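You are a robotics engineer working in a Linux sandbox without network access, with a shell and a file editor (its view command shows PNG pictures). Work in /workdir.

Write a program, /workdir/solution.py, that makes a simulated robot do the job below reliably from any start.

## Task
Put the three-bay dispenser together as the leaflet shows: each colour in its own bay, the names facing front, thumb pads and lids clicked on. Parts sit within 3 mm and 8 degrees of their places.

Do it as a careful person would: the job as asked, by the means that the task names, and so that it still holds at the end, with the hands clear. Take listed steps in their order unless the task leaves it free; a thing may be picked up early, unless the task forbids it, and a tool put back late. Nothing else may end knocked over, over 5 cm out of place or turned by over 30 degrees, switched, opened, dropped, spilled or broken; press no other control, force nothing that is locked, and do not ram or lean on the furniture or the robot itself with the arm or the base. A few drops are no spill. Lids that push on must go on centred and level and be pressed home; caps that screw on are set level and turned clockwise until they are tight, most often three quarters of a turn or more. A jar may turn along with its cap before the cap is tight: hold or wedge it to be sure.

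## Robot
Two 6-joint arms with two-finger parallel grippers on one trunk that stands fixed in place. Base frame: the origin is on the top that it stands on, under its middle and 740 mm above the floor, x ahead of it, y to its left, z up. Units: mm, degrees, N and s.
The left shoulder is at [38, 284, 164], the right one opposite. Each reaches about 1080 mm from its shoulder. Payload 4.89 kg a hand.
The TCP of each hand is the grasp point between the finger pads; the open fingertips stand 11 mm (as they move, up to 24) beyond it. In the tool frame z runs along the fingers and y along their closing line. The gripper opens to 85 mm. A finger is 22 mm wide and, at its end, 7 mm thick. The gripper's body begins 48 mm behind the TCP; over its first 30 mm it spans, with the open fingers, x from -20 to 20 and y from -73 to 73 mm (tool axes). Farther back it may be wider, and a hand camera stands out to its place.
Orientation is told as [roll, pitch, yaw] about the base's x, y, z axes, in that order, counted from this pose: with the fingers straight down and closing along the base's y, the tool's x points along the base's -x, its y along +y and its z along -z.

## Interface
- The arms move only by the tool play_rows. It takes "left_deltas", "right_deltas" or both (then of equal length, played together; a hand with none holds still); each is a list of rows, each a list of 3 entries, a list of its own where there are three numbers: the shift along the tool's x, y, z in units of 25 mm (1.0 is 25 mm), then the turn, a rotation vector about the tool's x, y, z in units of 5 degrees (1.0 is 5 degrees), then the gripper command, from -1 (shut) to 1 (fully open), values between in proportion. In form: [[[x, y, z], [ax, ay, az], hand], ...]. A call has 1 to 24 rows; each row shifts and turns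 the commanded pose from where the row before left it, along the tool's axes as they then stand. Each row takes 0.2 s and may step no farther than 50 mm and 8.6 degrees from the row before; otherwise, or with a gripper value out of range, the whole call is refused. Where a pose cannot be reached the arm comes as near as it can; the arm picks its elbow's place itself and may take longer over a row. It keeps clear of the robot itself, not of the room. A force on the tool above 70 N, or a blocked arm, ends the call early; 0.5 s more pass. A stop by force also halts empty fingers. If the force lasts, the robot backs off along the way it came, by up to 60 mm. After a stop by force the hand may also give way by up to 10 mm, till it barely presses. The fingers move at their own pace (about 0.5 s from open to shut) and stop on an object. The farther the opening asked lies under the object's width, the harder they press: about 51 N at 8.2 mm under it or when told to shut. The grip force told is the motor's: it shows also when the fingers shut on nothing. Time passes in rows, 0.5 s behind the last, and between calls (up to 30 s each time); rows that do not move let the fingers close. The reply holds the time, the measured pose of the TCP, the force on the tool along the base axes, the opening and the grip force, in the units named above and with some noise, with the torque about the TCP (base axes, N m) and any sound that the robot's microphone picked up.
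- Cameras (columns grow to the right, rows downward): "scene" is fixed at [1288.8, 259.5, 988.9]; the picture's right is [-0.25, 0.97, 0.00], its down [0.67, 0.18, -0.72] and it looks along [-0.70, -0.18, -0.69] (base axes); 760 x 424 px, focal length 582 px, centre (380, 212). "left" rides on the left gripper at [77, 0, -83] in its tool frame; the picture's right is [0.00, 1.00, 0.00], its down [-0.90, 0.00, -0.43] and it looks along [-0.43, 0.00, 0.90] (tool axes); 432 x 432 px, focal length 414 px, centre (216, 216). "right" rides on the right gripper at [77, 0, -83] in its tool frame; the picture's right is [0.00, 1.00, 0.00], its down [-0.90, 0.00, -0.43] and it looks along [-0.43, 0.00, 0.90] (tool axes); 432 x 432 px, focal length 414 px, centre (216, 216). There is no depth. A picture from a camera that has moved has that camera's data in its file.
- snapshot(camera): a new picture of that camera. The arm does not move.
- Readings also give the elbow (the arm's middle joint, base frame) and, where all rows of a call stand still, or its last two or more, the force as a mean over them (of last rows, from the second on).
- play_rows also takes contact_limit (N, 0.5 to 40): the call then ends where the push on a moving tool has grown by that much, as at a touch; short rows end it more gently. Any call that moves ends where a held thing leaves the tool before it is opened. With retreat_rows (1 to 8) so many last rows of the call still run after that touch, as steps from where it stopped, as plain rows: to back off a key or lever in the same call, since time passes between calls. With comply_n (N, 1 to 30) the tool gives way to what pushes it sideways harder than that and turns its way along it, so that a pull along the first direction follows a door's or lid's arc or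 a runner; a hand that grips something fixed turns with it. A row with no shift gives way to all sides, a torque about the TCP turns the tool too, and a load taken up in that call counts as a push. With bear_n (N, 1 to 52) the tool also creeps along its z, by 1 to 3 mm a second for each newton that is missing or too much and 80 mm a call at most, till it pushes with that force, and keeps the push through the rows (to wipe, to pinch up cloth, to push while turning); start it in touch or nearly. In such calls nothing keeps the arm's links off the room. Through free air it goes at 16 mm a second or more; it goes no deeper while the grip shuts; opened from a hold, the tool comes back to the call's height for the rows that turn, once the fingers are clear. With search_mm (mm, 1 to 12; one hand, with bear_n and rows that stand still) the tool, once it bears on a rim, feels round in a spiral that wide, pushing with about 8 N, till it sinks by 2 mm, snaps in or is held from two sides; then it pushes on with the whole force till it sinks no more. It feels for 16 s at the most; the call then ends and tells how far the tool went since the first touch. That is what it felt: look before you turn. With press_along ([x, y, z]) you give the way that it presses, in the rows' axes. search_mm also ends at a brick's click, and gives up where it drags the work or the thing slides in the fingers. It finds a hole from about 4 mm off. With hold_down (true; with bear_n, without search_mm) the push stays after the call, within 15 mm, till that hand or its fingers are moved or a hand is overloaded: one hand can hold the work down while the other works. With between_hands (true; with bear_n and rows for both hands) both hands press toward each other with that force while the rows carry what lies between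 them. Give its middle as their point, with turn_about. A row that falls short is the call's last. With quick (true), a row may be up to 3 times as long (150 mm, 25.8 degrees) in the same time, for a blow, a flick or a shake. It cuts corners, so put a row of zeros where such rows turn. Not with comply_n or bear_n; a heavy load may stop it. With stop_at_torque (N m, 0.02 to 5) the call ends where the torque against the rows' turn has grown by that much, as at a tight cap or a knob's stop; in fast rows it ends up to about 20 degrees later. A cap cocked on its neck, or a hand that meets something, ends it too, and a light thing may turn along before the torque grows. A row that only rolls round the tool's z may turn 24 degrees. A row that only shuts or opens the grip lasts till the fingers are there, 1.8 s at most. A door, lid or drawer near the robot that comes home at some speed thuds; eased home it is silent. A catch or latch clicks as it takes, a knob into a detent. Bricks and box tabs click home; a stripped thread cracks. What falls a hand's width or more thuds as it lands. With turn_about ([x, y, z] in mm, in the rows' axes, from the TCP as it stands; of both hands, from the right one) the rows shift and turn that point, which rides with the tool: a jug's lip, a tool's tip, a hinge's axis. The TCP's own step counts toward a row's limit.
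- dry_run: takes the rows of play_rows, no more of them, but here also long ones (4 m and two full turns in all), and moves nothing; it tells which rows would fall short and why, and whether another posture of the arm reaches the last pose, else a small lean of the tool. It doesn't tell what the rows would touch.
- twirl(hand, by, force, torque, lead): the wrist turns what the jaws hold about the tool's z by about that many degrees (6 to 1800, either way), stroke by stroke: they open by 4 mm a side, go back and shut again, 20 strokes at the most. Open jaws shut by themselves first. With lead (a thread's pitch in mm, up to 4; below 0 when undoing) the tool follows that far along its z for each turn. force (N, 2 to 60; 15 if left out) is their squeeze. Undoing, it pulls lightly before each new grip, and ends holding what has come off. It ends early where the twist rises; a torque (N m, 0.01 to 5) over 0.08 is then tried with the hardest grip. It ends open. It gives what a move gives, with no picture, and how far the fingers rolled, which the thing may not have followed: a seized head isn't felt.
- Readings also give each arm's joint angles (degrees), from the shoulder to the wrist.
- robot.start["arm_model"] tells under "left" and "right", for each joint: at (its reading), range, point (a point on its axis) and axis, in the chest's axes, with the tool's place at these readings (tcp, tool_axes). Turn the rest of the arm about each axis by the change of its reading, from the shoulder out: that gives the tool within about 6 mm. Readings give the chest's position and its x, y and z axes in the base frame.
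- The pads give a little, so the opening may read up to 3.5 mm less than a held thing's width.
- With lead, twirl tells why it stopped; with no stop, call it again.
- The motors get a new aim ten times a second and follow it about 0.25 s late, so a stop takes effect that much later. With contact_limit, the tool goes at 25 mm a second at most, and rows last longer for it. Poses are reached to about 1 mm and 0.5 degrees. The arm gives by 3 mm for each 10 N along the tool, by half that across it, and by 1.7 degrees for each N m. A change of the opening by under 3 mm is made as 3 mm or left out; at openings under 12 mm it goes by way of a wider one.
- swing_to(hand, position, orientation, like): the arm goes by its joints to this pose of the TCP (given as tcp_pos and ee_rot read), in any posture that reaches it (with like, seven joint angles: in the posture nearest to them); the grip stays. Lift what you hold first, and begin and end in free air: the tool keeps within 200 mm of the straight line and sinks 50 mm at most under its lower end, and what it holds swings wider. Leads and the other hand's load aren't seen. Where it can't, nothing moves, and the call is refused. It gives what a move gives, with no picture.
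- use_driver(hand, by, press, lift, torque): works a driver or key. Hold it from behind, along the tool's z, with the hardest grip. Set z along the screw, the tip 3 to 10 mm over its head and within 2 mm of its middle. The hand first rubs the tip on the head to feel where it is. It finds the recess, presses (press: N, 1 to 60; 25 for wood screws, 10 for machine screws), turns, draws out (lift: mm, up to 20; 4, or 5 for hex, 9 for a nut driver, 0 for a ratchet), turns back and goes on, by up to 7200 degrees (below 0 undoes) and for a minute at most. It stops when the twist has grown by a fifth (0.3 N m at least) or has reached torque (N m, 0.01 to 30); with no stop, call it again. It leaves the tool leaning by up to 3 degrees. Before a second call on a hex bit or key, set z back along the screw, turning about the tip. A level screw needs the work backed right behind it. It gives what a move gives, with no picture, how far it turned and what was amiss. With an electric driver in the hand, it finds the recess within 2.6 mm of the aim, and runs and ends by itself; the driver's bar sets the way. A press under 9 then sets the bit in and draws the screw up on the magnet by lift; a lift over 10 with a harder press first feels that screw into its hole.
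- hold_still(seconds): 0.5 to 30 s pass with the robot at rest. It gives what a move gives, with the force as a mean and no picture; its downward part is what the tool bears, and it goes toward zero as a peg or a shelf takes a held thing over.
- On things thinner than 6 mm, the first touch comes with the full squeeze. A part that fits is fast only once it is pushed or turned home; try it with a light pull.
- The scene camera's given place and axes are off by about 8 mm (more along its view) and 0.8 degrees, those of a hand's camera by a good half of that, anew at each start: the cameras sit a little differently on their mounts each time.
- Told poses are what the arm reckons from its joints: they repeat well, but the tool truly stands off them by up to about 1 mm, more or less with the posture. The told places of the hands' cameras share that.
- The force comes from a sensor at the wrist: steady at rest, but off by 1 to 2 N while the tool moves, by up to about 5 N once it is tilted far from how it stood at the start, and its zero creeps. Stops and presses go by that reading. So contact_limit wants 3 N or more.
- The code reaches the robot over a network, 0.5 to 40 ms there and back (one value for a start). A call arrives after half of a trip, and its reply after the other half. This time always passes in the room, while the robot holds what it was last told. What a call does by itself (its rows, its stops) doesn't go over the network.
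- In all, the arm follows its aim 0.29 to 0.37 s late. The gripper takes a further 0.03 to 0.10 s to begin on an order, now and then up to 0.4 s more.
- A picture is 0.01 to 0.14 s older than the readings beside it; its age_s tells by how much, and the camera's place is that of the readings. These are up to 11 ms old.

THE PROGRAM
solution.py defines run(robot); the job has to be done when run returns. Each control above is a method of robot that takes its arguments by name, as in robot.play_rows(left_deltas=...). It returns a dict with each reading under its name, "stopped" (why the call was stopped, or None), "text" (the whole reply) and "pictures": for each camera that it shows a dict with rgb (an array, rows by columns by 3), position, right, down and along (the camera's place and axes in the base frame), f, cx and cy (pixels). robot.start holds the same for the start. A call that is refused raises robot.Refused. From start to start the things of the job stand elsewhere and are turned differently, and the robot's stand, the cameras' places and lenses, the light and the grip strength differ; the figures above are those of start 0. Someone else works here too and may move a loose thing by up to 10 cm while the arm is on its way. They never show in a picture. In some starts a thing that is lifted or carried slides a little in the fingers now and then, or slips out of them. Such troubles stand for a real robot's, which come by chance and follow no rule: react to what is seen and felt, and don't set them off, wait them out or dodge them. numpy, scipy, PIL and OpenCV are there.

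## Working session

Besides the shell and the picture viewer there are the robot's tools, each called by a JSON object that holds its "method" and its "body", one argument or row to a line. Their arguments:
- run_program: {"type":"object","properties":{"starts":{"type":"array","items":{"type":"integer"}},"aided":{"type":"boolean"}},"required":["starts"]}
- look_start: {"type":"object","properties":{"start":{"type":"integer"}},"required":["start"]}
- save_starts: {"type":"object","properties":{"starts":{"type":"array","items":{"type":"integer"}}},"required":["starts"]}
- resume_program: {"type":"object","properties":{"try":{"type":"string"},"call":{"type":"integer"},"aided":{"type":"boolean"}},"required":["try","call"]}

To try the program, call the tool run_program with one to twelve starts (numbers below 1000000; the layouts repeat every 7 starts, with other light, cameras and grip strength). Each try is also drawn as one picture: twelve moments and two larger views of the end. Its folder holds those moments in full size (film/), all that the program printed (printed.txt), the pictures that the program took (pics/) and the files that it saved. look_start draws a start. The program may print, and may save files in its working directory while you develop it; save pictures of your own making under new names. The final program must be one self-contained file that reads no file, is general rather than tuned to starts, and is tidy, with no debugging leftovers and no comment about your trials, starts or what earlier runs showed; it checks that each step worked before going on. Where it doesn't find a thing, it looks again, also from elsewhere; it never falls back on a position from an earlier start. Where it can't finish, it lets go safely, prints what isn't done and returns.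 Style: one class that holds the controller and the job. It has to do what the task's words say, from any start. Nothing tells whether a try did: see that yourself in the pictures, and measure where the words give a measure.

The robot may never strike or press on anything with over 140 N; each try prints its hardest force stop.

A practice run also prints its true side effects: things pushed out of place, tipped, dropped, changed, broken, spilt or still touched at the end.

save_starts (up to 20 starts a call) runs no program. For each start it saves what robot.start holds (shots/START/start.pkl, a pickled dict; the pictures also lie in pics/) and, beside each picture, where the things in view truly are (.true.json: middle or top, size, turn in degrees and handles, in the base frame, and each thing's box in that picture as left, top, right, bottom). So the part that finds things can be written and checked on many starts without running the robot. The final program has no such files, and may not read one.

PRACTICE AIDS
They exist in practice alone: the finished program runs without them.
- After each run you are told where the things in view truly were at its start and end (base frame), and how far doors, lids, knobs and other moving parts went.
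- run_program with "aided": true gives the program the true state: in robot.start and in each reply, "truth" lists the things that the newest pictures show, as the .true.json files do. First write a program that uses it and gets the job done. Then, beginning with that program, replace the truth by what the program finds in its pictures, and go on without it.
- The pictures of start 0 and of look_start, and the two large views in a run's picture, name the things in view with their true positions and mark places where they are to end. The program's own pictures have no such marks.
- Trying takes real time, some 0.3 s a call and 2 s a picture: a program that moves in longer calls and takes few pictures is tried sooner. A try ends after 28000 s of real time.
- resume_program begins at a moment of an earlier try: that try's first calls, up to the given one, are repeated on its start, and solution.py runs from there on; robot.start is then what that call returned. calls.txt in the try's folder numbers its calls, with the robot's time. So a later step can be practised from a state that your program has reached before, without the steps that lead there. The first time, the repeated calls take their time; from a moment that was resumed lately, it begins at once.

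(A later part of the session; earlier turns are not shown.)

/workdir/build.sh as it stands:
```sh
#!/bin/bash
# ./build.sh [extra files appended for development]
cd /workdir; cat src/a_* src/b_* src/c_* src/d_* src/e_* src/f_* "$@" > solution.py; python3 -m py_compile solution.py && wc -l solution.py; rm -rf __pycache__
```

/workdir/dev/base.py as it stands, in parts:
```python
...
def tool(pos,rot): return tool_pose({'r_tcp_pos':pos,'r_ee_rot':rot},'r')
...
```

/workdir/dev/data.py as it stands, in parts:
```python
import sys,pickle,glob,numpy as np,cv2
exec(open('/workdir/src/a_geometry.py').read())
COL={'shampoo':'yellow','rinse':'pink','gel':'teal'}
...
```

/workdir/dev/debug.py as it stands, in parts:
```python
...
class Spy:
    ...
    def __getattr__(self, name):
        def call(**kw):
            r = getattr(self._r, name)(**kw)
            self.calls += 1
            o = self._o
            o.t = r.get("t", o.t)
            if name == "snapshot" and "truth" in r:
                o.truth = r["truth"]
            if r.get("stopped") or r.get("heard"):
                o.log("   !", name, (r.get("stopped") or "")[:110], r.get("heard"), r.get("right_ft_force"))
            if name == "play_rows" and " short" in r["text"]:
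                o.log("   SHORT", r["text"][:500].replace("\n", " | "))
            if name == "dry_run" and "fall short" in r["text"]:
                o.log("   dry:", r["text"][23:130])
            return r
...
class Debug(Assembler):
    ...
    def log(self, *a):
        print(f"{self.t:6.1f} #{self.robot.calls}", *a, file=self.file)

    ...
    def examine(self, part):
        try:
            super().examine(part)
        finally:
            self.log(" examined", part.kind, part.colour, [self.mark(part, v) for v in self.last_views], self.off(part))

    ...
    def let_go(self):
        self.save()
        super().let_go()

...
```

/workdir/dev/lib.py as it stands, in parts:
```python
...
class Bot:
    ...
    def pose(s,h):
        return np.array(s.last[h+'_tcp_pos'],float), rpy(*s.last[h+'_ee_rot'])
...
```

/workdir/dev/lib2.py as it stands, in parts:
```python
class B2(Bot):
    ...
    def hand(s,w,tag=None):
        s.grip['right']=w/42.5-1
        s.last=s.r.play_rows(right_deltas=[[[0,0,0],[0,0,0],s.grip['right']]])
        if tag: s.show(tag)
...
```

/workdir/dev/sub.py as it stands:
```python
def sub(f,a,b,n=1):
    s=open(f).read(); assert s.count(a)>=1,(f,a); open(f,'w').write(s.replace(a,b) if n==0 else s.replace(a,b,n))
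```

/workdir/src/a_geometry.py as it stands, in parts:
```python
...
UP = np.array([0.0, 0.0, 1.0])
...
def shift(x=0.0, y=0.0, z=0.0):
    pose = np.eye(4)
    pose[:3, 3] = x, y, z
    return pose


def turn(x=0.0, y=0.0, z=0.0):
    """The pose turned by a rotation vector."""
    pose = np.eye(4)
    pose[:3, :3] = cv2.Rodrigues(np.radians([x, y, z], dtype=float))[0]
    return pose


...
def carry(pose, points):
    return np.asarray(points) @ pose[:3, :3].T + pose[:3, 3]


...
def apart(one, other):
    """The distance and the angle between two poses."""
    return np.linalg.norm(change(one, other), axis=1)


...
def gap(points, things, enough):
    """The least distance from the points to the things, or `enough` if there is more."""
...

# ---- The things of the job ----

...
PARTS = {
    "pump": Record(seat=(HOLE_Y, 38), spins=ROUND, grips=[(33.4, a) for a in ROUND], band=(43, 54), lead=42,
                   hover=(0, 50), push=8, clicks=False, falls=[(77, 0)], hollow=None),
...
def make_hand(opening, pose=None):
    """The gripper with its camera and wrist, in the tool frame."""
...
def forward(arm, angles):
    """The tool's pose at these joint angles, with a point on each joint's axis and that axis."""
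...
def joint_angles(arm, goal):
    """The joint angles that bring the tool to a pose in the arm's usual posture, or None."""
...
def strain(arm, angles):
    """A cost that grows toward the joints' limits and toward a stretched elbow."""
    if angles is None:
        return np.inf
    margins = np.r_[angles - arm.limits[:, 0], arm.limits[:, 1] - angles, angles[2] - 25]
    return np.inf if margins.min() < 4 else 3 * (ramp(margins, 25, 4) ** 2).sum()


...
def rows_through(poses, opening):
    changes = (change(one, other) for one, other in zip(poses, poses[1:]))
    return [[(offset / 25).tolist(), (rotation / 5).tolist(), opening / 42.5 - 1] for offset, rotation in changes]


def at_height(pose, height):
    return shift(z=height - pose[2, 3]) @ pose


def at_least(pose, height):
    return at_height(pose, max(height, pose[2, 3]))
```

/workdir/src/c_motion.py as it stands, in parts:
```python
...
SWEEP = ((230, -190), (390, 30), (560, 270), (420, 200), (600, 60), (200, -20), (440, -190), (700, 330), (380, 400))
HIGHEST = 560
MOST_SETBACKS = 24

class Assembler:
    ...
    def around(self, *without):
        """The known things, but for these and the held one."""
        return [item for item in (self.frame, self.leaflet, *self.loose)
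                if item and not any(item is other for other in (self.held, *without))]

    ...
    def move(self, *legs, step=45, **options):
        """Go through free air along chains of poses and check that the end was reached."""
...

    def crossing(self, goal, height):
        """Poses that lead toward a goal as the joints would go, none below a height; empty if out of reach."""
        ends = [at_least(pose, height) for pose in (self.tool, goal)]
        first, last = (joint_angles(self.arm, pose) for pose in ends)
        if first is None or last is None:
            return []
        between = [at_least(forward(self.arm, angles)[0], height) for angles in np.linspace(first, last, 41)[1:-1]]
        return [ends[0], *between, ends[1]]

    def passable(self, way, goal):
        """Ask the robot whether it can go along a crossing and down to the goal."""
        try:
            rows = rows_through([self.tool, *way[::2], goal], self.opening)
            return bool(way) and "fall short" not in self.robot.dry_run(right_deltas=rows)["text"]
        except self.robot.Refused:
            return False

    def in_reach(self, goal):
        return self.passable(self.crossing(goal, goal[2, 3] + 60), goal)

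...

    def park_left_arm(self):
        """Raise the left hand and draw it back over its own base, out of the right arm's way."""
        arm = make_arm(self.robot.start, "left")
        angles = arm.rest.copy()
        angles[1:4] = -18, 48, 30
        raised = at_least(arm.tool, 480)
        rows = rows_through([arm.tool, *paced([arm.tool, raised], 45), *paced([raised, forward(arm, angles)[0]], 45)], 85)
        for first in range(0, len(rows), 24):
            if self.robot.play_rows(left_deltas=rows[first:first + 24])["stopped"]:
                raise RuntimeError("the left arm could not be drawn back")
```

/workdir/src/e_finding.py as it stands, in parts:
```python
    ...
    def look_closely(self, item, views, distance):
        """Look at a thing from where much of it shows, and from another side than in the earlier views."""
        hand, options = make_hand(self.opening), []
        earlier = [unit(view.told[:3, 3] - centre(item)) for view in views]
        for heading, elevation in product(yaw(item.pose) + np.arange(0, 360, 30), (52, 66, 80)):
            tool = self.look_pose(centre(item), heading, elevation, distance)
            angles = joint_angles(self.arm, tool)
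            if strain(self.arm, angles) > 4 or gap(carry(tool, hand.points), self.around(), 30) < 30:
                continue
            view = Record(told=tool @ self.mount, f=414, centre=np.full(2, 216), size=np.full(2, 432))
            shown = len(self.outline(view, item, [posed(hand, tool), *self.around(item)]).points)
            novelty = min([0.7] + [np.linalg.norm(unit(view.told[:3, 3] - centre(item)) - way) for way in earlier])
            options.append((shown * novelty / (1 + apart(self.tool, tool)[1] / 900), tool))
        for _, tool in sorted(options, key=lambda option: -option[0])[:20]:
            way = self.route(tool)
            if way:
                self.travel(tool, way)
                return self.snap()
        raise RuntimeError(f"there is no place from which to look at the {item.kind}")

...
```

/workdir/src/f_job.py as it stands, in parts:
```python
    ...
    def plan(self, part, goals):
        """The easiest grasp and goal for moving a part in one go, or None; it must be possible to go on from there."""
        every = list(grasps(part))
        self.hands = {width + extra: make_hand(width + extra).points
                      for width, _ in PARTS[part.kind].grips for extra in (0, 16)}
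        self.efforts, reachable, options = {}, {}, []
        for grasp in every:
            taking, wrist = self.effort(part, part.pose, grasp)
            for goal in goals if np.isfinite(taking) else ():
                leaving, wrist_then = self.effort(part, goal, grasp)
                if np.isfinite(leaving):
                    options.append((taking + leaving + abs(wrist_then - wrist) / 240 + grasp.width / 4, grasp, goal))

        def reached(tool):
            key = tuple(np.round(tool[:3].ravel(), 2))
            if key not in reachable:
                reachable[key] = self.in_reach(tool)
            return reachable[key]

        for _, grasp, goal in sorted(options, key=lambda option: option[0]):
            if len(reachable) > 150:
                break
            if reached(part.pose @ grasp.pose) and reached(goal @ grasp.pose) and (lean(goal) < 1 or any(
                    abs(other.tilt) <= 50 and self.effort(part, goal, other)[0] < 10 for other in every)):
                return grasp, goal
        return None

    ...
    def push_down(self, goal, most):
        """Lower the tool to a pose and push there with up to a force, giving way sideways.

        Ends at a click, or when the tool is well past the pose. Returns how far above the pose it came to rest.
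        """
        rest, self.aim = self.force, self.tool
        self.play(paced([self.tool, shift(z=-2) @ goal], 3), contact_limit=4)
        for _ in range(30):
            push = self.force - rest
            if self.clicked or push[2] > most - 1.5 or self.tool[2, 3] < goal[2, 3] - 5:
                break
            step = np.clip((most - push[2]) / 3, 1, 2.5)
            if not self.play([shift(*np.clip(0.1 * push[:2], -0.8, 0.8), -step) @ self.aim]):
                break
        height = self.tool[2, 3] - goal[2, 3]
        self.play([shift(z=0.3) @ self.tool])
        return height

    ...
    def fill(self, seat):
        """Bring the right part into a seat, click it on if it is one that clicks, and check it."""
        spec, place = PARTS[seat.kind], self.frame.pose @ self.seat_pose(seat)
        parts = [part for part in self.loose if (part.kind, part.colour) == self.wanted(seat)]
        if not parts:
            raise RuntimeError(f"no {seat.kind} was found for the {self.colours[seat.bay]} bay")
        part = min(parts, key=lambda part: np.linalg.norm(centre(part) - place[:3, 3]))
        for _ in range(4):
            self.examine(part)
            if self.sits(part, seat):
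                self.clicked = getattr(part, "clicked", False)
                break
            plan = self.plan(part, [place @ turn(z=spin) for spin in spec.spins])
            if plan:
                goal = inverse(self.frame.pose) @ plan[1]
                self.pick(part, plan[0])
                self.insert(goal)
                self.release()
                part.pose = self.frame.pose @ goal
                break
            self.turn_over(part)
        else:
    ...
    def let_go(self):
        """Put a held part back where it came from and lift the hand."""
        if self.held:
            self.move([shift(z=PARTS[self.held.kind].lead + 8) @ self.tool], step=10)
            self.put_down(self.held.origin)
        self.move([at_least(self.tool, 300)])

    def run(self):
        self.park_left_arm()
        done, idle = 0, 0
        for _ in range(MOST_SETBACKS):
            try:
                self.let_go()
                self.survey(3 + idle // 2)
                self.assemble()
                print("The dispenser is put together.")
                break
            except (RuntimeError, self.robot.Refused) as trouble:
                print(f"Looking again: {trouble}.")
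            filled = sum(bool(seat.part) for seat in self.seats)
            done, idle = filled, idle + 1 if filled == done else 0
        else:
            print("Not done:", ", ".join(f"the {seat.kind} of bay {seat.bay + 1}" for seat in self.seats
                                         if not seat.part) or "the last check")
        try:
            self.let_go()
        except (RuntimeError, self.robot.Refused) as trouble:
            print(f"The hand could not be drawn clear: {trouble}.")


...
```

View /tmp/m.png

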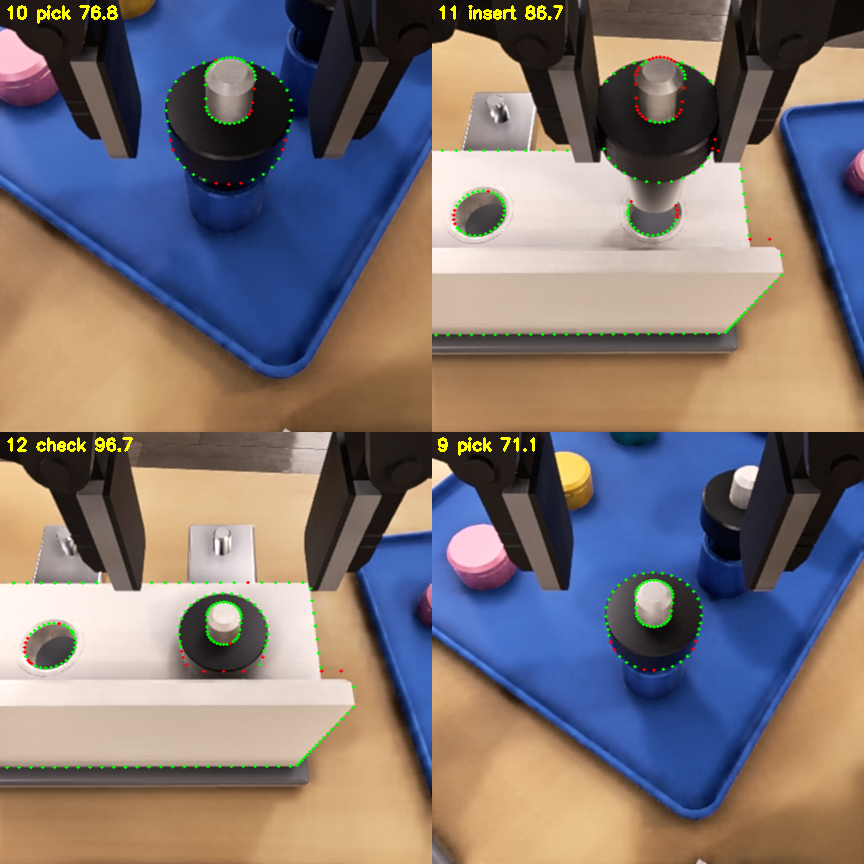

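```bash
cd /workdir && cat > /tmp/p.py <<'E'
exec(open('dev/sub.py').read())
s=open('src/c_motion.py').read()
i=s.index('    def crossing('); j=s.index('    def park_left_arm')
s=s[:i]+'''    def passable(self, poses):
        """Ask the robot whether the tool can go through these poses."""
        try:
            reply = self.robot.dry_run(right_deltas=rows_through([self.tool, *poses], self.opening))
        except self.robot.Refused:
            return False
        return "fall short" not in reply["text"]

    def route(self, goal, floor=45):
        """A way from above the tool to above a goal that clears a floor and all known things, or None."""
        first, last = joint_angles(self.arm, self.tool), joint_angles(self.arm, goal)
        if first is None or last is None:
            return None
        points = make_hand(max(self.width, self.opening)).points
        if self.held:
            points = np.vstack([points, carry(self.held.hold, self.held.points)])
        way = [self.tool, *(forward(self.arm, angles)[0] for angles in np.linspace(first, last, 41)[1:-1]), goal]
        heights = np.array([pose[2, 3] + headroom(carry(pose, points), self.around(), floor) for pose in way])
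        heights = np.minimum(np.maximum.accumulate(heights), np.maximum.accumulate(heights[::-1])[::-1])
        shares = np.linspace(0, 1, len(way))
        heights = (heights - 300 * np.abs(shares - shares[:, None])).max(1)
        for arch in (0, 60, 140):
            raised = [at_height(pose, z) for pose, z in zip(way, heights + arch * np.sin(np.pi * shares))]
            if self.passable([*raised[::2], goal]):
                return raised
        return None

    def travel(self, goal, way=None):
        """Go up, across and down."""
        way = way or self.route(goal)
        if not way:
            raise RuntimeError("the arm finds no way to where it should go")
        self.move(way[:1], way[1:], [goal])

'''+s[j:]
s=s.replace("HIGHEST = 560\n","")
s=s.replace("raised = at_least(arm.tool, 480)","raised = at_height(arm.tool, max(480, arm.tool[2, 3]))")
open('src/c_motion.py','w').write(s)
sub('src/a_geometry.py','''

def at_least(pose, height):
    return at_height(pose, max(height, pose[2, 3]))
''','')
sub('src/a_geometry.py','''# ---- The things of the job ----''','''def headroom(points, things, floor):
    """How far the points must rise to pass well above a floor and above the things."""
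    rise = max(0, floor + 10 - points[:, 2].min())
    while gap(points + (rise - 10) * UP, things, 7) < 7:
        rise += 8
    return rise


# ---- The things of the job ----''')
sub('src/a_geometry.py','band=(43, 54)','band=(45, 54)')
sub('src/e_finding.py','''            way = self.route(tool)
            if not way:''','''            way = self.route(tool, floor=120)
            if not way:''')
sub('src/e_finding.py','''            if strain(self.arm, angles) > 4 or gap(carry(tool, hand.points), self.around(), 30) < 30:''','''            if np.isinf(strain(self.arm, angles)) or gap(carry(tool, hand.points), self.around(), 30) < 30:''')
sub('src/e_finding.py','''            options.append((shown * novelty / (1 + apart(self.tool, tool)[1] / 900), tool))''','''            effort = 1 + apart(self.tool, tool)[1] / 900 + strain(self.arm, angles) / 5
            options.append((shown * novelty / effort, tool))''')
sub('src/f_job.py','reachable[key] = self.in_reach(tool)','reachable[key] = bool(self.route(tool))')
sub('src/f_job.py','if len(reachable) > 150:','if len(reachable) > 80:')
sub('src/f_job.py','step = np.clip((most - push[2]) / 3, 1, 2.5)','step = np.clip((most - push[2]) / 6, 1, 2.5)')
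sub('src/f_job.py','for _ in range(30):','for _ in range(50):')
sub('src/f_job.py','''        self.move([at_least(self.tool, 300)])''','''        if self.tool[2, 3] < 300 and self.passable([shift(z=60) @ self.tool]):
            self.move([shift(z=60) @ self.tool])''')
sub('src/f_job.py','''        try:
            self.let_go()
        except''','''        try:
            self.let_go()
            self.travel(self.arm.tool, self.route(self.arm.tool, floor=120))
        except''')
sub('dev/debug.py','''o.log("   SHORT", r["text"][:500].replace("\\n", " | "))''','''o.log("   SHORT", [l for l in r["text"].split("\\n") if " short" in l])''')
E
python3 /tmp/p.py && ./build.sh dev/debug.py; grep -n "dry:" runs/012_start2/log.txt | cut -c1-150 | awk 'NR%10==1' ; grep -v "dry:" runs/012_start2/log.txt | sed -n '/===== pad/,/===== chamber/p' | cut -c1-200 | grep -v "^ *[0-9.]* #[0-9]*     " | head -50
```

```text
1390 solution.py
57: 160.4 #109    dry: hort: row 13, 14, 15, 16, 17, 18, 19, 20, 21 (row 13: the arm would meet the robot's body; short by 3.0 mm 
126: 285.4 #233    dry: hort: row 20, 21, 22 (row 20: the arm would meet the robot's body; short by 18.0 mm and 0.0 degrees; no cle
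141: 312.1 #250    dry: hort: row 1 (row 1: the arm would meet the robot's body; short by 48.0 mm and 0.0 degrees; another posture 
151: 312.1 #263    dry: hort: row 1 (row 1: the arm would meet the robot's body; short by 48.0 mm and 0.0 degrees; another posture 
161: 312.1 #279    dry: hort: row 1 (row 1: the arm would meet the robot's body; short by 48.0 mm and 0.0 degrees; another posture 
171: 312.1 #289    dry: hort: row 2, 3, 4, 5, 6, 7, 8, 9, 10, 11, 12, 13, 14, 15, 16, 17, 18, 19, 20, 21, 22 (row 2: the arm would 
181: 312.1 #301    dry: hort: row 1 (row 1: the arm would meet the robot's body; short by 48.0 mm and 0.0 degrees; another posture 
191: 312.1 #315    dry: hort: row 1 (row 1: the arm would meet the robot's body; short by 47.0 mm and 0.0 degrees; another posture 
201: 312.1 #327    dry: hort: row 1 (row 1: the arm would meet the robot's body; short by 47.0 mm and 0.0 degrees; another posture 
211: 312.1 #340    dry: hort: row 1 (row 1: the arm would meet the robot's body; short by 47.0 mm and 0.0 degrees; another posture 
234: 347.3 #383    dry: hort: row 12, 13, 14, 15, 16, 17, 18, 19, 20, 21, 22 (row 12: the arm would meet the robot's body; short by
266: 401.8 #444    dry: hort: row 22 (row 22: the arm would meet the robot's body; short by 66.0 mm and 0.0 degrees; no clear postu
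 195.4 #140 ===== pad 0 cpu 44
 198.8 #149   look[26] pad heading 150 elev 52
 198.8 #149   rank 2 best 40 rival -19 hollow [0.0] at [ 171.8 -228.8   11.6] err [-0.2  0.2 -1.4] lean 0.0/0 yaw 0.5/37.0
 207.9 #153   look[27] pad heading -119 elev 52
 207.9 #153   rank 2 best 80 rival -40 hollow [0.0, 0.0] at [ 172.2 -228.8   11.8] err [ 0.2  0.2 -1.2] lean 0.0/0 yaw 0.0/37.0
 207.9 #153  examined pad yellow ['40/40', '40/40'] at [ 172.2 -228.8   11.8] err [ 0.2  0.2 -1.2] lean 0.0/0 yaw 0.0/37.0
 207.9 #155  plan 12 ('w', 30, 'tilt', 20, 'yaw 60 -> 115', 'lean 0', '[291.3 -58.2  76.5]')
 215.8 #159   follow[28] pad True 32/38 moved [-1.   0.8  0. ] [ 0. -0.  0.] at [ 171.2 -228.    11.8] err [-0.8  1.  -1.2] lean 0.0/0 yaw 0.0/37.0
 221.2 #164   follow[29] pad True 32/38 moved [-0.4 -0.4  0. ] [-0. -0.  0.] at [ 170.8 -228.4   11.8] err [-1.2  0.6 -1.2] lean 0.0/0 yaw 0.1/37.0
 224.3 #166  picked pad w 29.6 hold [-5.3  0.  29.9]
 227.2 #169   follow[30] pad True 24/35 moved [-0.4 -0.2 -0.6] [-0.6  0.4 -0. ] at [303.1 -83.8 110.4] err [-0.9 -0.8 -1.6] lean 1.0/0 yaw 54.6/91.0
 227.2 #169   follow[30] frame True 1/3 moved [-0.5  1.   0. ] [-0.   0.  -0.1] at [337.8   7.9  56. ] err [ 0.8 -0.1 -0. ] lean 0.0/0 yaw 24.9/24.0
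 232.2 #173    ! play_rows stopped in row 5 (right hand): the force on the tool changed by as much as was asked; the commanded pose now l None [0.4, -0.3, 0.4]
 235.8 #177   push 18 -> 7.0 click False 7.7:1(0,-0) 7.1:5(-1,0) 7.0:12(-1,-3) 7.0:18(-2,-4) 7.8:0(0,1) xy [ 0.  -0.7]
 239.1 #181   follow[31] pad True 26/31 moved [-0.4  0.  -0.3] [-0.8  0.5 -0. ] at [302.6 -82.6 110.2] err [-0.4 -0.6 -1.8] lean 0.8/1 yaw 54.9/92.0
 239.1 #181   follow[31] frame True 8/8 moved [-1.1  0.4  0. ] [-0. -0. -0.] at [336.7   8.2  56. ] err [-0.3  0.2 -0. ] lean 0.0/0 yaw 24.9/24.0
 244.2 #185    ! play_rows stopped in row 6 (right hand): the force on the tool changed by as much as was asked; the commanded pose now l None [0.0, -0.3, 0.1]
 249.9 #192   push 18 -> -1.3 click False 6.5:1(-0,0) 6.2:6(-2,0) 2.8:2(-1,3) -0.6:2(-1,1) -0.8:6(-1,0) -1.1:14(-3,1) -1.3:18(-3,-2) -0.8:3(-3,0) xy [-0.4  1.2]
 252.3 #195   follow[32] frame True 77/83 moved [ 0.6 -1.1 -0. ] [ 0.  -0.   0.1] at [337.3   7.1  56. ] err [ 0.3 -0.9 -0. ] lean 0.0/0 yaw 24.9/25.0
 252.3 #195   follow[32] pad True 32/38 moved [ 0.2 -0.6  0.1] [0. 0. 0.] at [289.9 -57.4  85.1] err [-1.1 -0.4 -0.9] lean 0.0/0 yaw 54.9/92.0
 259.3 #201    ! play_rows stopped in row 4 (right hand): the force on the tool changed by as much as was asked; the commanded pose now l None [-0.5, -0.2, 1.5]
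 263.3 #206    ! play_rows  snap [-4.7, -3.1, 29.3]
 264.1 #207   push 60 -> -0.7 click True 0.7:1(-1,0) 0.6:9(-2,-1) 0.5:14(-3,-2) 0.4:19(-4,-3) 0.2:26(-3,-2) -0.7:29(-5,-3) -0.5:2(-0,0) xy [-0.9  0.3]
 266.7 #210   follow[33] frame True 154/159 moved [ 0.1  0.6 -0. ] [ 0.  -0.  -0.1] at [337.4   7.7  56. ] err [ 0.4 -0.3 -0. ] lean 0.0/0 yaw 24.8/25.0
 266.7 #210   follow[33] pad True 34/38 moved [-0.2  0.1 -0.1] [ 0.  -0.   0.1] at [289.7 -57.3  84.9] err [-0.3 -0.3 -0.1] lean 0.1/0 yaw 55.0/91.0
 266.7 #210 ===== pad 1 cpu 46
 269.2 #213   look[34] pad heading 119 elev 52
 269.2 #213   rank 2 best 40 rival -25 hollow [0.0] at [ 223.6 -189.    11.5] err [-0.4  0.  -1.5] lean 0.0/0 yaw -0.8/37.0
 273.0 #216   look[35] pad heading 29 elev 52
 273.0 #216   rank 2 best 76 rival -36 hollow [0.0, 0.0] at [ 223.8 -188.8   12. ] err [-0.2  0.2 -1. ] lean 0.0/0 yaw 1.2/37.0
 273.0 #216  examined pad pink ['40/40', '38/40'] at [ 223.8 -188.8   12. ] err [-0.2  0.2 -1. ] lean 0.0/0 yaw 1.2/37.0
 273.0 #218  plan 12 ('w', 30, 'tilt', 10, 'yaw 61 -> 115', 'lean 0', '[353.9 -27.9  76.5]')
 276.6 #221   follow[36] pad False 0/38 moved [0. 0. 0.] [-0. -0.  0.] at [ 223.8 -188.8   12. ] err [66.8  8.2 -1. ] lean 0.0/0 yaw 1.2/42.0
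 276.6 #221 SETBACK RuntimeError('the pad is no longer where it was') ['pick', 'pick']
 285.4 #231 frame True (['0/1', '0/3'], 'at [337.4   7.7  56. ] err [ 0.4 -0.3 -0. ] lean 0.0/0 yaw 24.8/25.0', ('yellow', 'pink', 'teal'), (array([ 4. ,  0.9, -4.7]), array([ 0.1, -0.5, -0.1])))
 285.4 #231 parts True 3 leaflet [221.2 159.8]
 285.4 #231 ===== pad 2 cpu 66
 308.1 #240   look[40] pad heading 57 elev 80
 308.1 #240   rank 2 best 34 rival 13 hollow [0.0] at [ 119.4 -267.2   11.8] err [-0.6  0.8 -1.2] lean 0.0/0 yaw -3.6/37.0
 312.1 #243   look[41] pad heading -34 elev 52
 312.1 #243   rank 2 best 68 rival -38 hollow [0.0, 0.0] at [ 119.9 -266.7   12.5] err [-0.1  1.3 -0.5] lean 0.0/0 yaw 4.9/37.0
 312.1 #243  examined pad teal ['38/38', '35/40'] at [ 119.9 -266.7   12.5] err [-0.1  1.3 -0.5] lean 0.0/0 yaw 4.9/37.0
 312.1 #352  plan 12 None
 312.1 #354  plan 12 ('w', 30, 'tilt', 30, 'yaw 65 -> 60', 'lean 0', '[ 119.9 -266.7    4. ]')
 320.7 #357   follow[42] pad True 38/38 moved [-1.  -0.9  0. ] [ 0. -0.  0.] at [ 118.9 -267.7   12.5] err [-1.1  0.3 -0.5] lean 0.0/0 yaw 5.0/37.0
 326.0 #362   follow[43] pad True 37/38 moved [-0.  -0.2 -0. ] [ 0. -0. -0.] at [ 118.9 -267.8   12.5] err [-1.1  0.2 -0.5] lean 0.0/0 yaw 4.9/37.0
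 331.1 #366  picked pad w 29.6 hold [-8.7  0.  29.4]
 333.1 #369   follow[44] pad True 26/37 moved [-0.6 -0.3 -0.9] [-0.8  0.4 -0. ] at [ 119.1 -267.3   34.6] err [-0.9 -0.3 -1.4] lean 0.6/0 yaw 0.1/32.0
 336.9 #371    ! play_rows stopped in row 11 (right hand): the force on the tool changed by as much as was asked; the commanded pose now  None [1.2, -1.6, -0.2]
 338.5 #373   push 4 -> 1.8 click False 1.8:-0(1,-0) 1.8:4(0,-1) 1.8:1(1,-0) xy [-0.2 -0.1]
```

```bash
cd /workdir && cat > /tmp/p.py <<'E'
exec(open('dev/sub.py').read())
sub('src/c_motion.py','''        """Go up, across and down."""
        way = way or self.route(goal)
        if not way:
            raise RuntimeError("the arm finds no way to where it should go")
        self.move(way[:1], way[1:], [goal])
''','''        """Go up, across and down; where there is no direct way, go by way of the home pose."""
        way = way or self.route(goal)
        if not way:
            self.go_home()
            way = self.route(goal)
        if not way:
            raise RuntimeError("the arm finds no way to where it should go")
        self.move(way[:1], way[1:], [goal])

    def go_home(self):
        home = shift(z=60) @ self.arm.tool
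        way = self.route(home, floor=120) or self.route(home)
        if way:
            self.move(way[:1], way[1:], [home])
''')
sub('src/f_job.py','''            self.travel(self.arm.tool, self.route(self.arm.tool, floor=120))
''','''            self.go_home()
''')
sub('src/f_job.py','''            plan = self.plan(part, [place @ turn(z=spin) for spin in spec.spins])
            if plan:''','''            plan = self.plan(part, goals)
            if not plan:
                self.go_home()
                plan = self.plan(part, goals)
            if plan:''')
sub('src/f_job.py','''        for _ in range(4):
            self.examine(part)''','''        goals = [place @ turn(z=spin) for spin in spec.spins]
        for _ in range(4):
            self.examine(part)''')
sub('src/f_job.py','''                    options.append((taking + leaving + abs(wrist_then - wrist) / 240 + grasp.width / 4, grasp, goal))''','''                    camera_behind = (goal @ grasp.pose)[:3, 0] @ self.frame.pose[:3, 1]
                    cost = taking + leaving + abs(wrist_then - wrist) / 240 + grasp.width / 4 - 1.2 * camera_behind
                    options.append((cost, grasp, goal))''')
E
python3 /tmp/p.py && ./build.sh dev/debug.py
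```

```text
1405 solution.py
```

{"method": "run_program", "body": {
  "starts": [3,4,5,7,8,9,13],
  "aided": true
}}

```text
start 3: the program ran to its end; ended at 651 s after 556 calls; force stops 0; side effects: none; picture: runs/013_start3/film.png
truly, at the start (base frame, mm): dispenser frame middle [371.0, 73.0, 56.0], turned 49.0 degrees; dispenser pump middle [107.0, -164.0, 37.0], turned 56.0 degrees; shampoo chamber middle [591.0, 382.0, 54.0], turned 44.0 degrees; dispenser pump middle [144.0, -111.0, 37.0], turned 56.0 degrees; rinse chamber middle [461.0, 258.0, 54.0], turned 44.0 degrees; dispenser pump middle [180.0, -57.0, 37.0], turned 56.0 degrees; gel chamber middle [526.0, 320.0, 54.0], turned 44.0 degrees; chamber lid middle [531.0, 186.0, 17.0], turned 44.0 degrees; yellow thumb pad middle [231.0, -170.0, 13.0], turned 56.0 degrees; chamber lid middle [596.0, 248.0, 17.0], turned 44.0 degrees; pink thumb pad middle [267.0, -116.0, 13.0], turned 56.0 degrees; chamber lid middle [661.0, 310.0, 17.0], turned 44.0 degrees; teal thumb pad middle [194.0, -223.0, 13.0], turned 56.0 degrees; dispenser tray middle [561.0, 284.0, 6.0], turned 44.0 degrees; dispenser leaflet middle [201.0, 248.0, 133.0], turned 56.0 degrees
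truly, at the end (base frame, mm): dispenser frame middle [371.0, 73.0, 56.0], turned 49.0 degrees; shampoo chamber middle [315.0, 28.0, 142.0], turned 50.0 degrees; rinse chamber middle [361.0, 80.0, 142.0], turned 49.0 degrees; gel chamber middle [408.0, 134.0, 142.0], turned 48.0 degrees; chamber lid middle [315.0, 28.0, 198.0], turned 50.0 degrees; yellow thumb pad middle [354.0, -6.0, 85.0], turned 103.0 degrees; chamber lid middle [361.0, 80.0, 198.0], turned 48.0 degrees; pink thumb pad middle [400.0, 46.0, 85.0], turned 70.0 degrees; chamber lid middle [408.0, 134.0, 198.0], turned 48.0 degrees; teal thumb pad middle [447.0, 99.0, 85.0], turned 129.0 degrees
The dispenser is put together.
t 650.9 calls 556 pics 86 cpu 54

start 4: the program ran to its end; ended at 684 s after 573 calls; force stops 0; side effects: none; picture: runs/013_start4/film.png
truly, at the start (base frame, mm): dispenser frame middle [311.0, 72.0, 56.0], turned 44.0 degrees; dispenser pump middle [65.0, -128.0, 37.0], turned 45.0 degrees; shampoo chamber middle [616.0, 356.0, 54.0], turned 45.0 degrees; dispenser pump middle [111.0, -82.0, 37.0], turned 45.0 degrees; rinse chamber middle [489.0, 227.0, 54.0], turned 45.0 degrees; dispenser pump middle [157.0, -37.0, 37.0], turned 45.0 degrees; gel chamber middle [552.0, 291.0, 54.0], turned 45.0 degrees; chamber lid middle [560.0, 157.0, 17.0], turned 45.0 degrees; yellow thumb pad middle [185.0, -157.0, 13.0], turned 45.0 degrees; chamber lid middle [624.0, 221.0, 17.0], turned 45.0 degrees; pink thumb pad middle [231.0, -111.0, 13.0], turned 45.0 degrees; chamber lid middle [687.0, 285.0, 17.0], turned 45.0 degrees; teal thumb pad middle [138.0, -203.0, 13.0], turned 45.0 degrees; dispenser leaflet middle [240.0, 300.0, 133.0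], turned 56.0 degrees; dispenser tray middle [588.0, 256.0, 6.0], turned 45.0 degrees
truly, at the end (base frame, mm): dispenser frame middle [311.0, 72.0, 56.0], turned 44.0 degrees; shampoo chamber middle [251.0, 32.0, 142.0], turned 43.0 degrees; rinse chamber middle [302.0, 81.0, 142.0], turned 45.0 degrees; gel chamber middle [352.0, 130.0, 142.0], turned 44.0 degrees; chamber lid middle [251.0, 32.0, 198.0], turned 43.0 degrees; yellow thumb pad middle [288.0, -5.0, 85.0], turned 88.0 degrees; chamber lid middle [302.0, 81.0, 198.0], turned 45.0 degrees; pink thumb pad middle [339.0, 44.0, 85.0], turned 2.0 degrees; chamber lid middle [352.0, 130.0, 198.0], turned 44.0 degrees; teal thumb pad middle [389.0, 92.0, 85.0], turned 88.0 degrees
[t=234.7 call 189] Looking again: the pad is no longer where it was.
[t=320.2 call 265] Looking again: the hand met something.
[t=357.3 call 291] Looking again: the hand met something.
The dispenser is put together.
t 683.7 calls 573 pics 102 cpu 83

start 5: the program ran to its end; ended at 629 s after 554 calls; force stops 0; side effects: none; picture: runs/013_start5/film.png
truly, at the start (base frame, mm): dispenser frame middle [350.0, 49.0, 56.0], turned 57.0 degrees; dispenser pump middle [70.0, -138.0, 37.0], turned 45.0 degrees; shampoo chamber middle [601.0, 368.0, 54.0], turned 45.0 degrees; dispenser pump middle [116.0, -92.0, 37.0], turned 45.0 degrees; rinse chamber middle [474.0, 240.0, 54.0], turned 45.0 degrees; dispenser pump middle [162.0, -46.0, 37.0], turned 45.0 degrees; gel chamber middle [537.0, 304.0, 54.0], turned 45.0 degrees; chamber lid middle [544.0, 170.0, 17.0], turned 45.0 degrees; yellow thumb pad middle [190.0, -166.0, 13.0], turned 45.0 degrees; chamber lid middle [608.0, 233.0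, 17.0], turned 45.0 degrees; pink thumb pad middle [236.0, -120.0, 13.0], turned 45.0 degrees; chamber lid middle [672.0, 297.0, 17.0], turned 45.0 degrees; teal thumb pad middle [144.0, -212.0, 13.0], turned 45.0 degrees; dispenser leaflet middle [146.0, 238.0, 133.0], turned 53.0 degrees; dispenser tray middle [573.0, 269.0, 6.0], turned 45.0 degrees
truly, at the end (base frame, mm): dispenser frame middle [350.0, 49.0, 56.0], turned 57.0 degrees; shampoo chamber middle [302.0, -3.0, 142.0], turned 57.0 degrees; rinse chamber middle [340.0, 56.0, 142.0], turned 57.0 degrees; gel chamber middle [378.0, 115.0, 142.0], turned 58.0 degrees; chamber lid middle [302.0, -3.0, 198.0], turned 57.0 degrees; yellow thumb pad middle [345.0, -32.0, 85.0], turned -20.0 degrees; chamber lid middle [340.0, 56.0, 198.0], turned 57.0 degrees; pink thumb pad middle [383.0, 27.0, 85.0], turned 43.0 degrees; chamber lid middle [378.0, 115.0, 198.0], turned 58.0 degrees; teal thumb pad middle [421.0, 86.0, 85.0], turned -47.0 degrees
The dispenser is put together.
t 628.5 calls 554 pics 84 cpu 54

start 7: the program ran to its end; ended at 567 s after 501 calls; force stops 0; side effects: none; picture: runs/013_start7/film.png
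truly, at the start (base frame, mm): dispenser frame middle [324.0, 20.0, 56.0], turned 55.0 degrees; dispenser pump middle [76.0, -207.0, 37.0], turned 48.0 degrees; shampoo chamber middle [601.0, 297.0, 54.0], turned 45.0 degrees; dispenser pump middle [119.0, -159.0, 37.0], turned 48.0 degrees; rinse chamber middle [474.0, 170.0, 54.0], turned 45.0 degrees; dispenser pump middle [163.0, -111.0, 37.0], turned 48.0 degrees; gel chamber middle [537.0, 233.0, 54.0], turned 45.0 degrees; chamber lid middle [544.0, 99.0, 17.0], turned 45.0 degrees; yellow thumb pad middle [197.0, -230.0, 13.0], turned 48.0 degrees; chamber lid middle [608.0, 163.0, 17.0], turned 45.0 degrees; pink thumb pad middle [241.0, -181.0, 13.0], turned 48.0 degrees; chamber lid middle [672.0, 226.0, 17.0], turned 45.0 degrees; teal thumb pad middle [153.0, -278.0, 13.0], turned 48.0 degrees; dispenser tray middle [573.0, 198.0, 6.0], turned 45.0 degrees; dispenser leaflet middle [189.0, 244.0, 133.0], turned 56.0 degrees
truly, at the end (base frame, mm): dispenser frame middle [324.0, 21.0, 56.0], turned 55.0 degrees; shampoo chamber middle [274.0, -29.0, 142.0], turned 54.0 degrees; rinse chamber middle [314.0, 27.0, 142.0], turned 54.0 degrees; gel chamber middle [354.0, 85.0, 142.0], turned 54.0 degrees; chamber lid middle [274.0, -29.0, 198.0], turned 54.0 degrees; yellow thumb pad middle [316.0, -59.0, 85.0], turned 131.0 degrees; chamber lid middle [314.0, 27.0, 198.0], turned 54.0 degrees; pink thumb pad middle [356.0, -2.0, 85.0], turned -17.0 degrees; chamber lid middle [354.0, 85.0, 198.0], turned 54.0 degrees; teal thumb pad middle [396.0, 55.0, 85.0], turned 129.0 degrees
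The dispenser is put together.
t 567.1 calls 501 pics 83 cpu 53

start 8: the program ran to its end; ended at 752 s after 646 calls; force stops 0; side effects: none; picture: runs/013_start8/film.png
truly, at the start (base frame, mm): dispenser frame middle [333.0, -14.0, 56.0], turned 36.0 degrees; dispenser pump middle [65.0, -211.0, 37.0], turned 51.0 degrees; shampoo chamber middle [601.0, 297.0, 54.0], turned 45.0 degrees; dispenser pump middle [106.0, -161.0, 37.0], turned 51.0 degrees; rinse chamber middle [474.0, 170.0, 54.0], turned 45.0 degrees; dispenser pump middle [147.0, -110.0, 37.0], turned 51.0 degrees; gel chamber middle [537.0, 233.0, 54.0], turned 45.0 degrees; chamber lid middle [544.0, 99.0, 17.0], turned 45.0 degrees; yellow thumb pad middle [188.0, -227.0, 13.0], turned 51.0 degrees; chamber lid middle [608.0, 163.0, 17.0], turned 45.0 degrees; pink thumb pad middle [229.0, -176.0, 13.0], turned 51.0 degrees; chamber lid middle [672.0, 226.0, 17.0], turned 45.0 degrees; teal thumb pad middle [146.0, -277.0, 13.0], turned 51.0 degrees; dispenser tray middle [573.0, 198.0, 6.0], turned 45.0 degrees; dispenser leaflet middle [207.0, 257.0, 133.0], turned 44.0 degrees
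truly, at the end (base frame, mm): dispenser frame middle [333.0, -14.0, 56.0], turned 36.0 degrees; shampoo chamber middle [271.0, -46.0, 142.0], turned 36.0 degrees; rinse chamber middle [327.0, -4.0, 142.0], turned 35.0 degrees; gel chamber middle [383.0, 38.0, 142.0], turned 36.0 degrees; chamber lid middle [271.0, -46.0, 198.0], turned 36.0 degrees; yellow thumb pad middle [300.0, -87.0, 85.0], turned 119.0 degrees; chamber lid middle [327.0, -4.0, 198.0], turned 35.0 degrees; pink thumb pad middle [357.0, -46.0, 85.0], turned -38.0 degrees; chamber lid middle [383.0, 38.0, 198.0], turned 36.0 degrees; teal thumb pad middle [413.0, -4.0, 85.0], turned -38.0 degrees
truly, parts that move: brown carton left bottom flap turns from 90 (shut) to 0 (open) degrees: 0 at the start, 0 to 0 on the way, 0 at the end; brown carton front bottom flap turns from 90 (shut) to 0 (open) degrees: 0 at the start, 0 to 0 on the way, 0 at the end; brown carton back bottom flap turns from 90 (shut) to 0 (open) degrees: 0 at the start, 0 to 0 on the way, 0 at the end
[t=398.6 call 357] Looking again: the pad does not seem to sit in its seat.
The dispenser is put together.
t 752.0 calls 646 pics 98 cpu 89

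start 9: the program ran to its end; ended at 663 s after 555 calls; force stops 0; side effects: none; picture: runs/013_start9/film.png
truly, at the start (base frame, mm): dispenser frame middle [337.0, 8.0, 56.0], turned 24.0 degrees; dispenser pump middle [57.0, -184.0, 37.0], turned 37.0 degrees; shampoo chamber middle [608.0, 287.0, 54.0], turned 46.0 degrees; dispenser pump middle [109.0, -145.0, 37.0], turned 37.0 degrees; rinse chamber middle [481.0, 159.0, 54.0], turned 46.0 degrees; dispenser pump middle [161.0, -106.0, 37.0], turned 37.0 degrees; gel chamber middle [544.0, 223.0, 54.0], turned 46.0 degrees; chamber lid middle [553.0, 89.0, 17.0], turned 46.0 degrees; yellow thumb pad middle [173.0, -229.0, 13.0], turned 37.0 degrees; chamber lid middle [616.0, 153.0, 17.0], turned 46.0 degrees; pink thumb pad middle [224.0, -190.0, 13.0], turned 37.0 degrees; chamber lid middle [679.0, 217.0, 17.0], turned 46.0 degrees; teal thumb pad middle [121.0, -268.0, 13.0], turned 37.0 degrees; dispenser leaflet middle [177.0, 245.0, 133.0], turned 38.0 degrees; dispenser tray middle [580.0, 188.0, 6.0], turned 46.0 degrees
truly, at the end (base frame, mm): dispenser frame middle [337.0, 8.0, 56.0], turned 24.0 degrees; shampoo chamber middle [269.0, -9.0, 142.0], turned 24.0 degrees; rinse chamber middle [332.0, 20.0, 142.0], turned 25.0 degrees; gel chamber middle [397.0, 49.0, 142.0], turned 25.0 degrees; chamber lid middle [269.0, -9.0, 198.0], turned 24.0 degrees; yellow thumb pad middle [290.0, -57.0, 85.0], turned 92.0 degrees; chamber lid middle [397.0, 49.0, 198.0], turned 25.0 degrees; pink thumb pad middle [354.0, -28.0, 85.0], turned 89.0 degrees; chamber lid middle [332.0, 20.0, 198.0], turned 25.0 degrees; teal thumb pad middle [418.0, 1.0, 85.0], turned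 59.0 degrees
[t=310.8 call 250] Looking again: the arm fell short.
[t=561.7 call 471] Looking again: the lid is no longer where it was.
The dispenser is put together.
t 663.1 calls 555 pics 95 cpu 71

start 13: the program ran to its end; ended at 649 s after 546 calls; force stops 0; side effects: none; picture: runs/013_start13/film.png
truly, at the start (base frame, mm): dispenser frame middle [343.0, -14.0, 56.0], turned 45.0 degrees; dispenser pump middle [62.0, -175.0, 37.0], turned 37.0 degrees; shampoo chamber middle [601.0, 297.0, 54.0], turned 45.0 degrees; dispenser pump middle [114.0, -136.0, 37.0], turned 37.0 degrees; rinse chamber middle [474.0, 170.0, 54.0], turned 45.0 degrees; dispenser pump middle [166.0, -96.0, 37.0], turned 37.0 degrees; gel chamber middle [537.0, 233.0, 54.0], turned 45.0 degrees; chamber lid middle [544.0, 99.0, 17.0], turned 45.0 degrees; yellow thumb pad middle [177.0, -219.0, 13.0], turned 37.0 degrees; chamber lid middle [608.0, 163.0, 17.0], turned 45.0 degrees; pink thumb pad middle [229.0, -180.0, 13.0], turned 37.0 degrees; chamber lid middle [672.0, 226.0, 17.0], turned 45.0 degrees; teal thumb pad middle [125.0, -258.0, 13.0], turned 37.0 degrees; dispenser tray middle [573.0, 198.0, 6.0], turned 45.0 degrees; dispenser leaflet middle [181.0, 237.0, 133.0], turned 51.0 degrees
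truly, at the end (base frame, mm): dispenser frame middle [318.0, 38.0, 56.0], turned 47.0 degrees; shampoo chamber middle [261.0, -4.0, 142.0], turned 46.0 degrees; rinse chamber middle [309.0, 48.0, 142.0], turned 46.0 degrees; gel chamber middle [357.0, 98.0, 142.0], turned 47.0 degrees; chamber lid middle [261.0, -4.0, 198.0], turned 46.0 degrees; yellow thumb pad middle [298.0, -40.0, 85.0], turned 117.0 degrees; chamber lid middle [309.0, 48.0, 198.0], turned 46.0 degrees; pink thumb pad middle [346.0, 11.0, 85.0], turned 111.0 degrees; chamber lid middle [357.0, 98.0, 198.0], turned 47.0 degrees; teal thumb pad middle [394.0, 62.0, 85.0], turned 110.0 degrees
The dispenser is put together.
t 649.0 calls 546 pics 91 cpu 61
```

```bash
cd /workdir && cat > dev/sb.sh <<'E'
#!/bin/bash
# sb.sh run [lines before] [lines after]
grep -v "^ *[0-9.]* #[0-9]*     [a-z]* " /workdir/runs/$1/log.txt | sed 's/stopped in row \([0-9]*\) (right hand): the force on the tool changed by as much as was asked.* None/touch row \1/' | grep -B${2:-6} -A${3:-0} SETBACK | cut -c1-230
E
chmod +x dev/sb.sh; dev/sb.sh 013_start4 7; dev/sb.sh 013_start8 9 ; dev/sb.sh 013_start9 5 | head -7; grep -n "frame" runs/013_start13/log.txt | head -8 | cut -c1-200
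```

```text
 224.0 #181   look[32] pad heading -59 elev 66
 224.0 #181   rank 2 best 36 rival 3 hollow [0.0] at [ 231.  -111.6   12.2] err [-0.  -0.6 -0.8] lean 0.0/0 yaw 0.9/45.0
 228.5 #184   look[33] pad heading 61 elev 66
 228.5 #184   rank 2 best 76 rival -2 hollow [0.0, 0.0] at [ 230.7 -111.1   13.4] err [-0.3 -0.1  0.4] lean 0.0/0 yaw 0.8/45.0
 228.5 #184  examined pad pink ['38/38', '38/38'] at [ 230.7 -111.1   13.4] err [-0.3 -0.1  0.4] lean 0.0/0 yaw 0.8/45.0
 228.5 #186  plan 12 ('w', 30, 'tilt', 0, 'yaw -59 -> -46', 'lean 0', '[339.4  43.1  76.5]')
 234.7 #189   follow[34] pad False 0/38 moved [0. 0. 0.] [ 0. -0. -0.] at [ 230.7 -111.1   13.4] err [ 35.7 -55.1   0.4] lean 0.0/0 yaw 0.8/45.0
 234.7 #189 SETBACK RuntimeError('the pad is no longer where it was') ['pick', 'pick']
--
 311.3 #256   rank 2 best 36 rival 13 hollow [0.0] at [194.  -53.7  12.1] err [ 1.  -0.7 -0.9] lean 0.0/0 yaw -0.4/45.0
 315.2 #259   look[46] pad heading 29 elev 52
 315.2 #259   rank 2 best 70 rival -14 hollow [0.0, 0.0] at [193.8 -53.3  13. ] err [ 0.8 -0.3 -0. ] lean 0.0/0 yaw -0.4/45.0
 315.2 #259  examined pad pink ['35/38', '38/38'] at [193.8 -53.3  13. ] err [ 0.8 -0.3 -0. ] lean 0.0/0 yaw -0.4/45.0
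 315.2 #261  plan 12 ('w', 30, 'tilt', 0, 'yaw 30 -> -46', 'lean 0', '[339.3  43.4  76.5]')
 318.6 #264   follow[47] pad True 36/38 moved [0.1 0.5 0. ] [-0.  0. -0.] at [193.8 -52.8  13. ] err [0.8 0.2 0. ] lean 0.0/0 yaw -0.4/45.0
 320.2 #265    ! play_rows touch row 5 [0.5, -0.2, 0.1]
 320.2 #265 SETBACK RuntimeError('the hand met something') ['pick', 'pick', 'move']
--
 341.8 #279   rank 2 best 38 rival 3 hollow [0.0] at [193.1 -53.1  12.4] err [ 0.1  0.9 -0.6] lean 0.0/0 yaw -0.7/45.0
 346.5 #282   look[52] pad heading -61 elev 66
 346.5 #282   rank 2 best 76 rival -2 hollow [0.0, 0.0] at [192.9 -53.4  13.4] err [-0.1  0.6  0.4] lean 0.0/0 yaw -1.1/45.0
 346.5 #282  examined pad pink ['38/38', '38/38'] at [192.9 -53.4  13.4] err [-0.1  0.6  0.4] lean 0.0/0 yaw -1.1/45.0
 346.5 #284  plan 12 ('w', 30, 'tilt', 0, 'yaw 59 -> -46', 'lean 0', '[339.3  43.4  76.5]')
 352.4 #287   follow[53] pad True 37/38 moved [0.2 0.3 0. ] [0.  0.  0.2] at [193.1 -53.1  13.4] err [0.1 0.9 0.4] lean 0.0/0 yaw -1.0/45.0
 357.3 #291    ! play_rows touch row 6 [1.0, -0.8, 2.0]
 357.3 #291 SETBACK RuntimeError('the hand met something') ['pick', 'pick', 'move']
 385.7 #344   follow[46] pad False 1/38 moved [0. 0. 0.] [-0. -0. -0.] at [426.1 -19.4 109.1] err [-4.9  6.6  0.1] lean 10.0/10 yaw -114.0/-62.0
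 385.7 #344   follow[46] pad False 5/38 moved [0. 0. 0.] [0. 0. 0.] at [429.1 -23.5 100.5] err [-1.9  2.5 -8.5] lean 10.0/10 yaw -114.0/-62.0
 385.7 #344   follow[46] pad False 1/38 moved [0. 0. 0.] [-0. -0.  0.] at [426.8 -20.4 101.2] err [-4.2  5.6 -7.8] lean 0.2/10 yaw -114.0/-62.0
 385.7 #344   follow[46] pad False 4/38 moved [0. 0. 0.] [-0. -0. -0.] at [424.7 -17.4 102.5] err [-6.3  8.6 -6.5] lean 10.0/10 yaw -114.0/-62.0
 385.7 #344   follow[46] frame True 105/134 moved [ 0.1  0.7 -0. ] [ 0.   0.  -0.1] at [335.1 -12.9  56. ] err [ 2.1  1.1 -0. ] lean 0.0/0 yaw 35.6/36.0
 391.3 #348    ! play_rows touch row 6 [-1.2, -0.1, 1.0]
 396.2 #354   push 18 -> 3.5 click False 4.0:1(-2,1) 4.0:7(-3,-0) 4.0:12(-4,-1) 3.9:14(-5,-1) 3.7:16(-3,0) 3.5:18(-2,2) 3.2:0(-1,2) xy [0.3 0.5]
 398.6 #357   follow[47] frame True 278/295 moved [-1.1 -0.3  0. ] [0.  0.  0.3] at [334.  -13.2  56. ] err [ 1.   0.8 -0. ] lean 0.0/0 yaw 35.9/36.0
 398.6 #357   follow[47] pad True 23/38 moved [-1.5  4.9  0.5] [-0.1  0.  -0.1] at [413.3   0.8  85.5] err [ 0.3  1.8 -4.5] lean 0.1/29 yaw -114.5/-64.0
 398.6 #357 SETBACK RuntimeError('the pad does not seem to sit in its seat') ['check']
 307.6 #245   rank 2 best 74 rival -10 hollow [0.0, 0.0] at [ 120.9 -267.8   12.8] err [-0.1  0.2 -0.2] lean 0.0/0 yaw 1.5/37.0
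 307.6 #245  examined pad teal ['38/38', '37/38'] at [ 120.9 -267.8   12.8] err [-0.1  0.2 -0.2] lean 0.0/0 yaw 1.5/37.0
 307.6 #246    dry: hort: row 4, 5, 6, 7, 8, 9, 10, 11, 12, 13, 14, 15, 16, 17, 18, 19, 20, 21, 22 (row 4: the arm would meet t
 307.6 #248  plan 12 ('w', 30, 'tilt', -20, 'yaw -118 -> -66', 'lean 0', '[417.7   0.9  76.5]')
 310.8 #250    SHORT ["right hand out of reach, approached as far as the arm can: row 6 (row 6: the arm would meet the robot's body; short by 2.0 mm and 5.0 degrees)"]
 310.8 #250 SETBACK RuntimeError('the arm fell short') ['pick', 'pick', 'travel', 'travel', 'move']
--
1:  24.9 #13   look[3] frame heading 47 elev 66
2:  29.5 #16   look[4] frame heading -75 elev 65
3:  37.8 #20   look[5] frame heading 165 elev 52
4:  41.0 #23   look[6] frame heading 105 elev 52
5:  44.1 #26   look[7] frame heading 46 elev 66
6:  46.0 #29   look[8] frame heading 46 elev 66
7:  46.0 #29 frame False False
8:  55.8 #35   look[10] frame heading 48 elev 66
```

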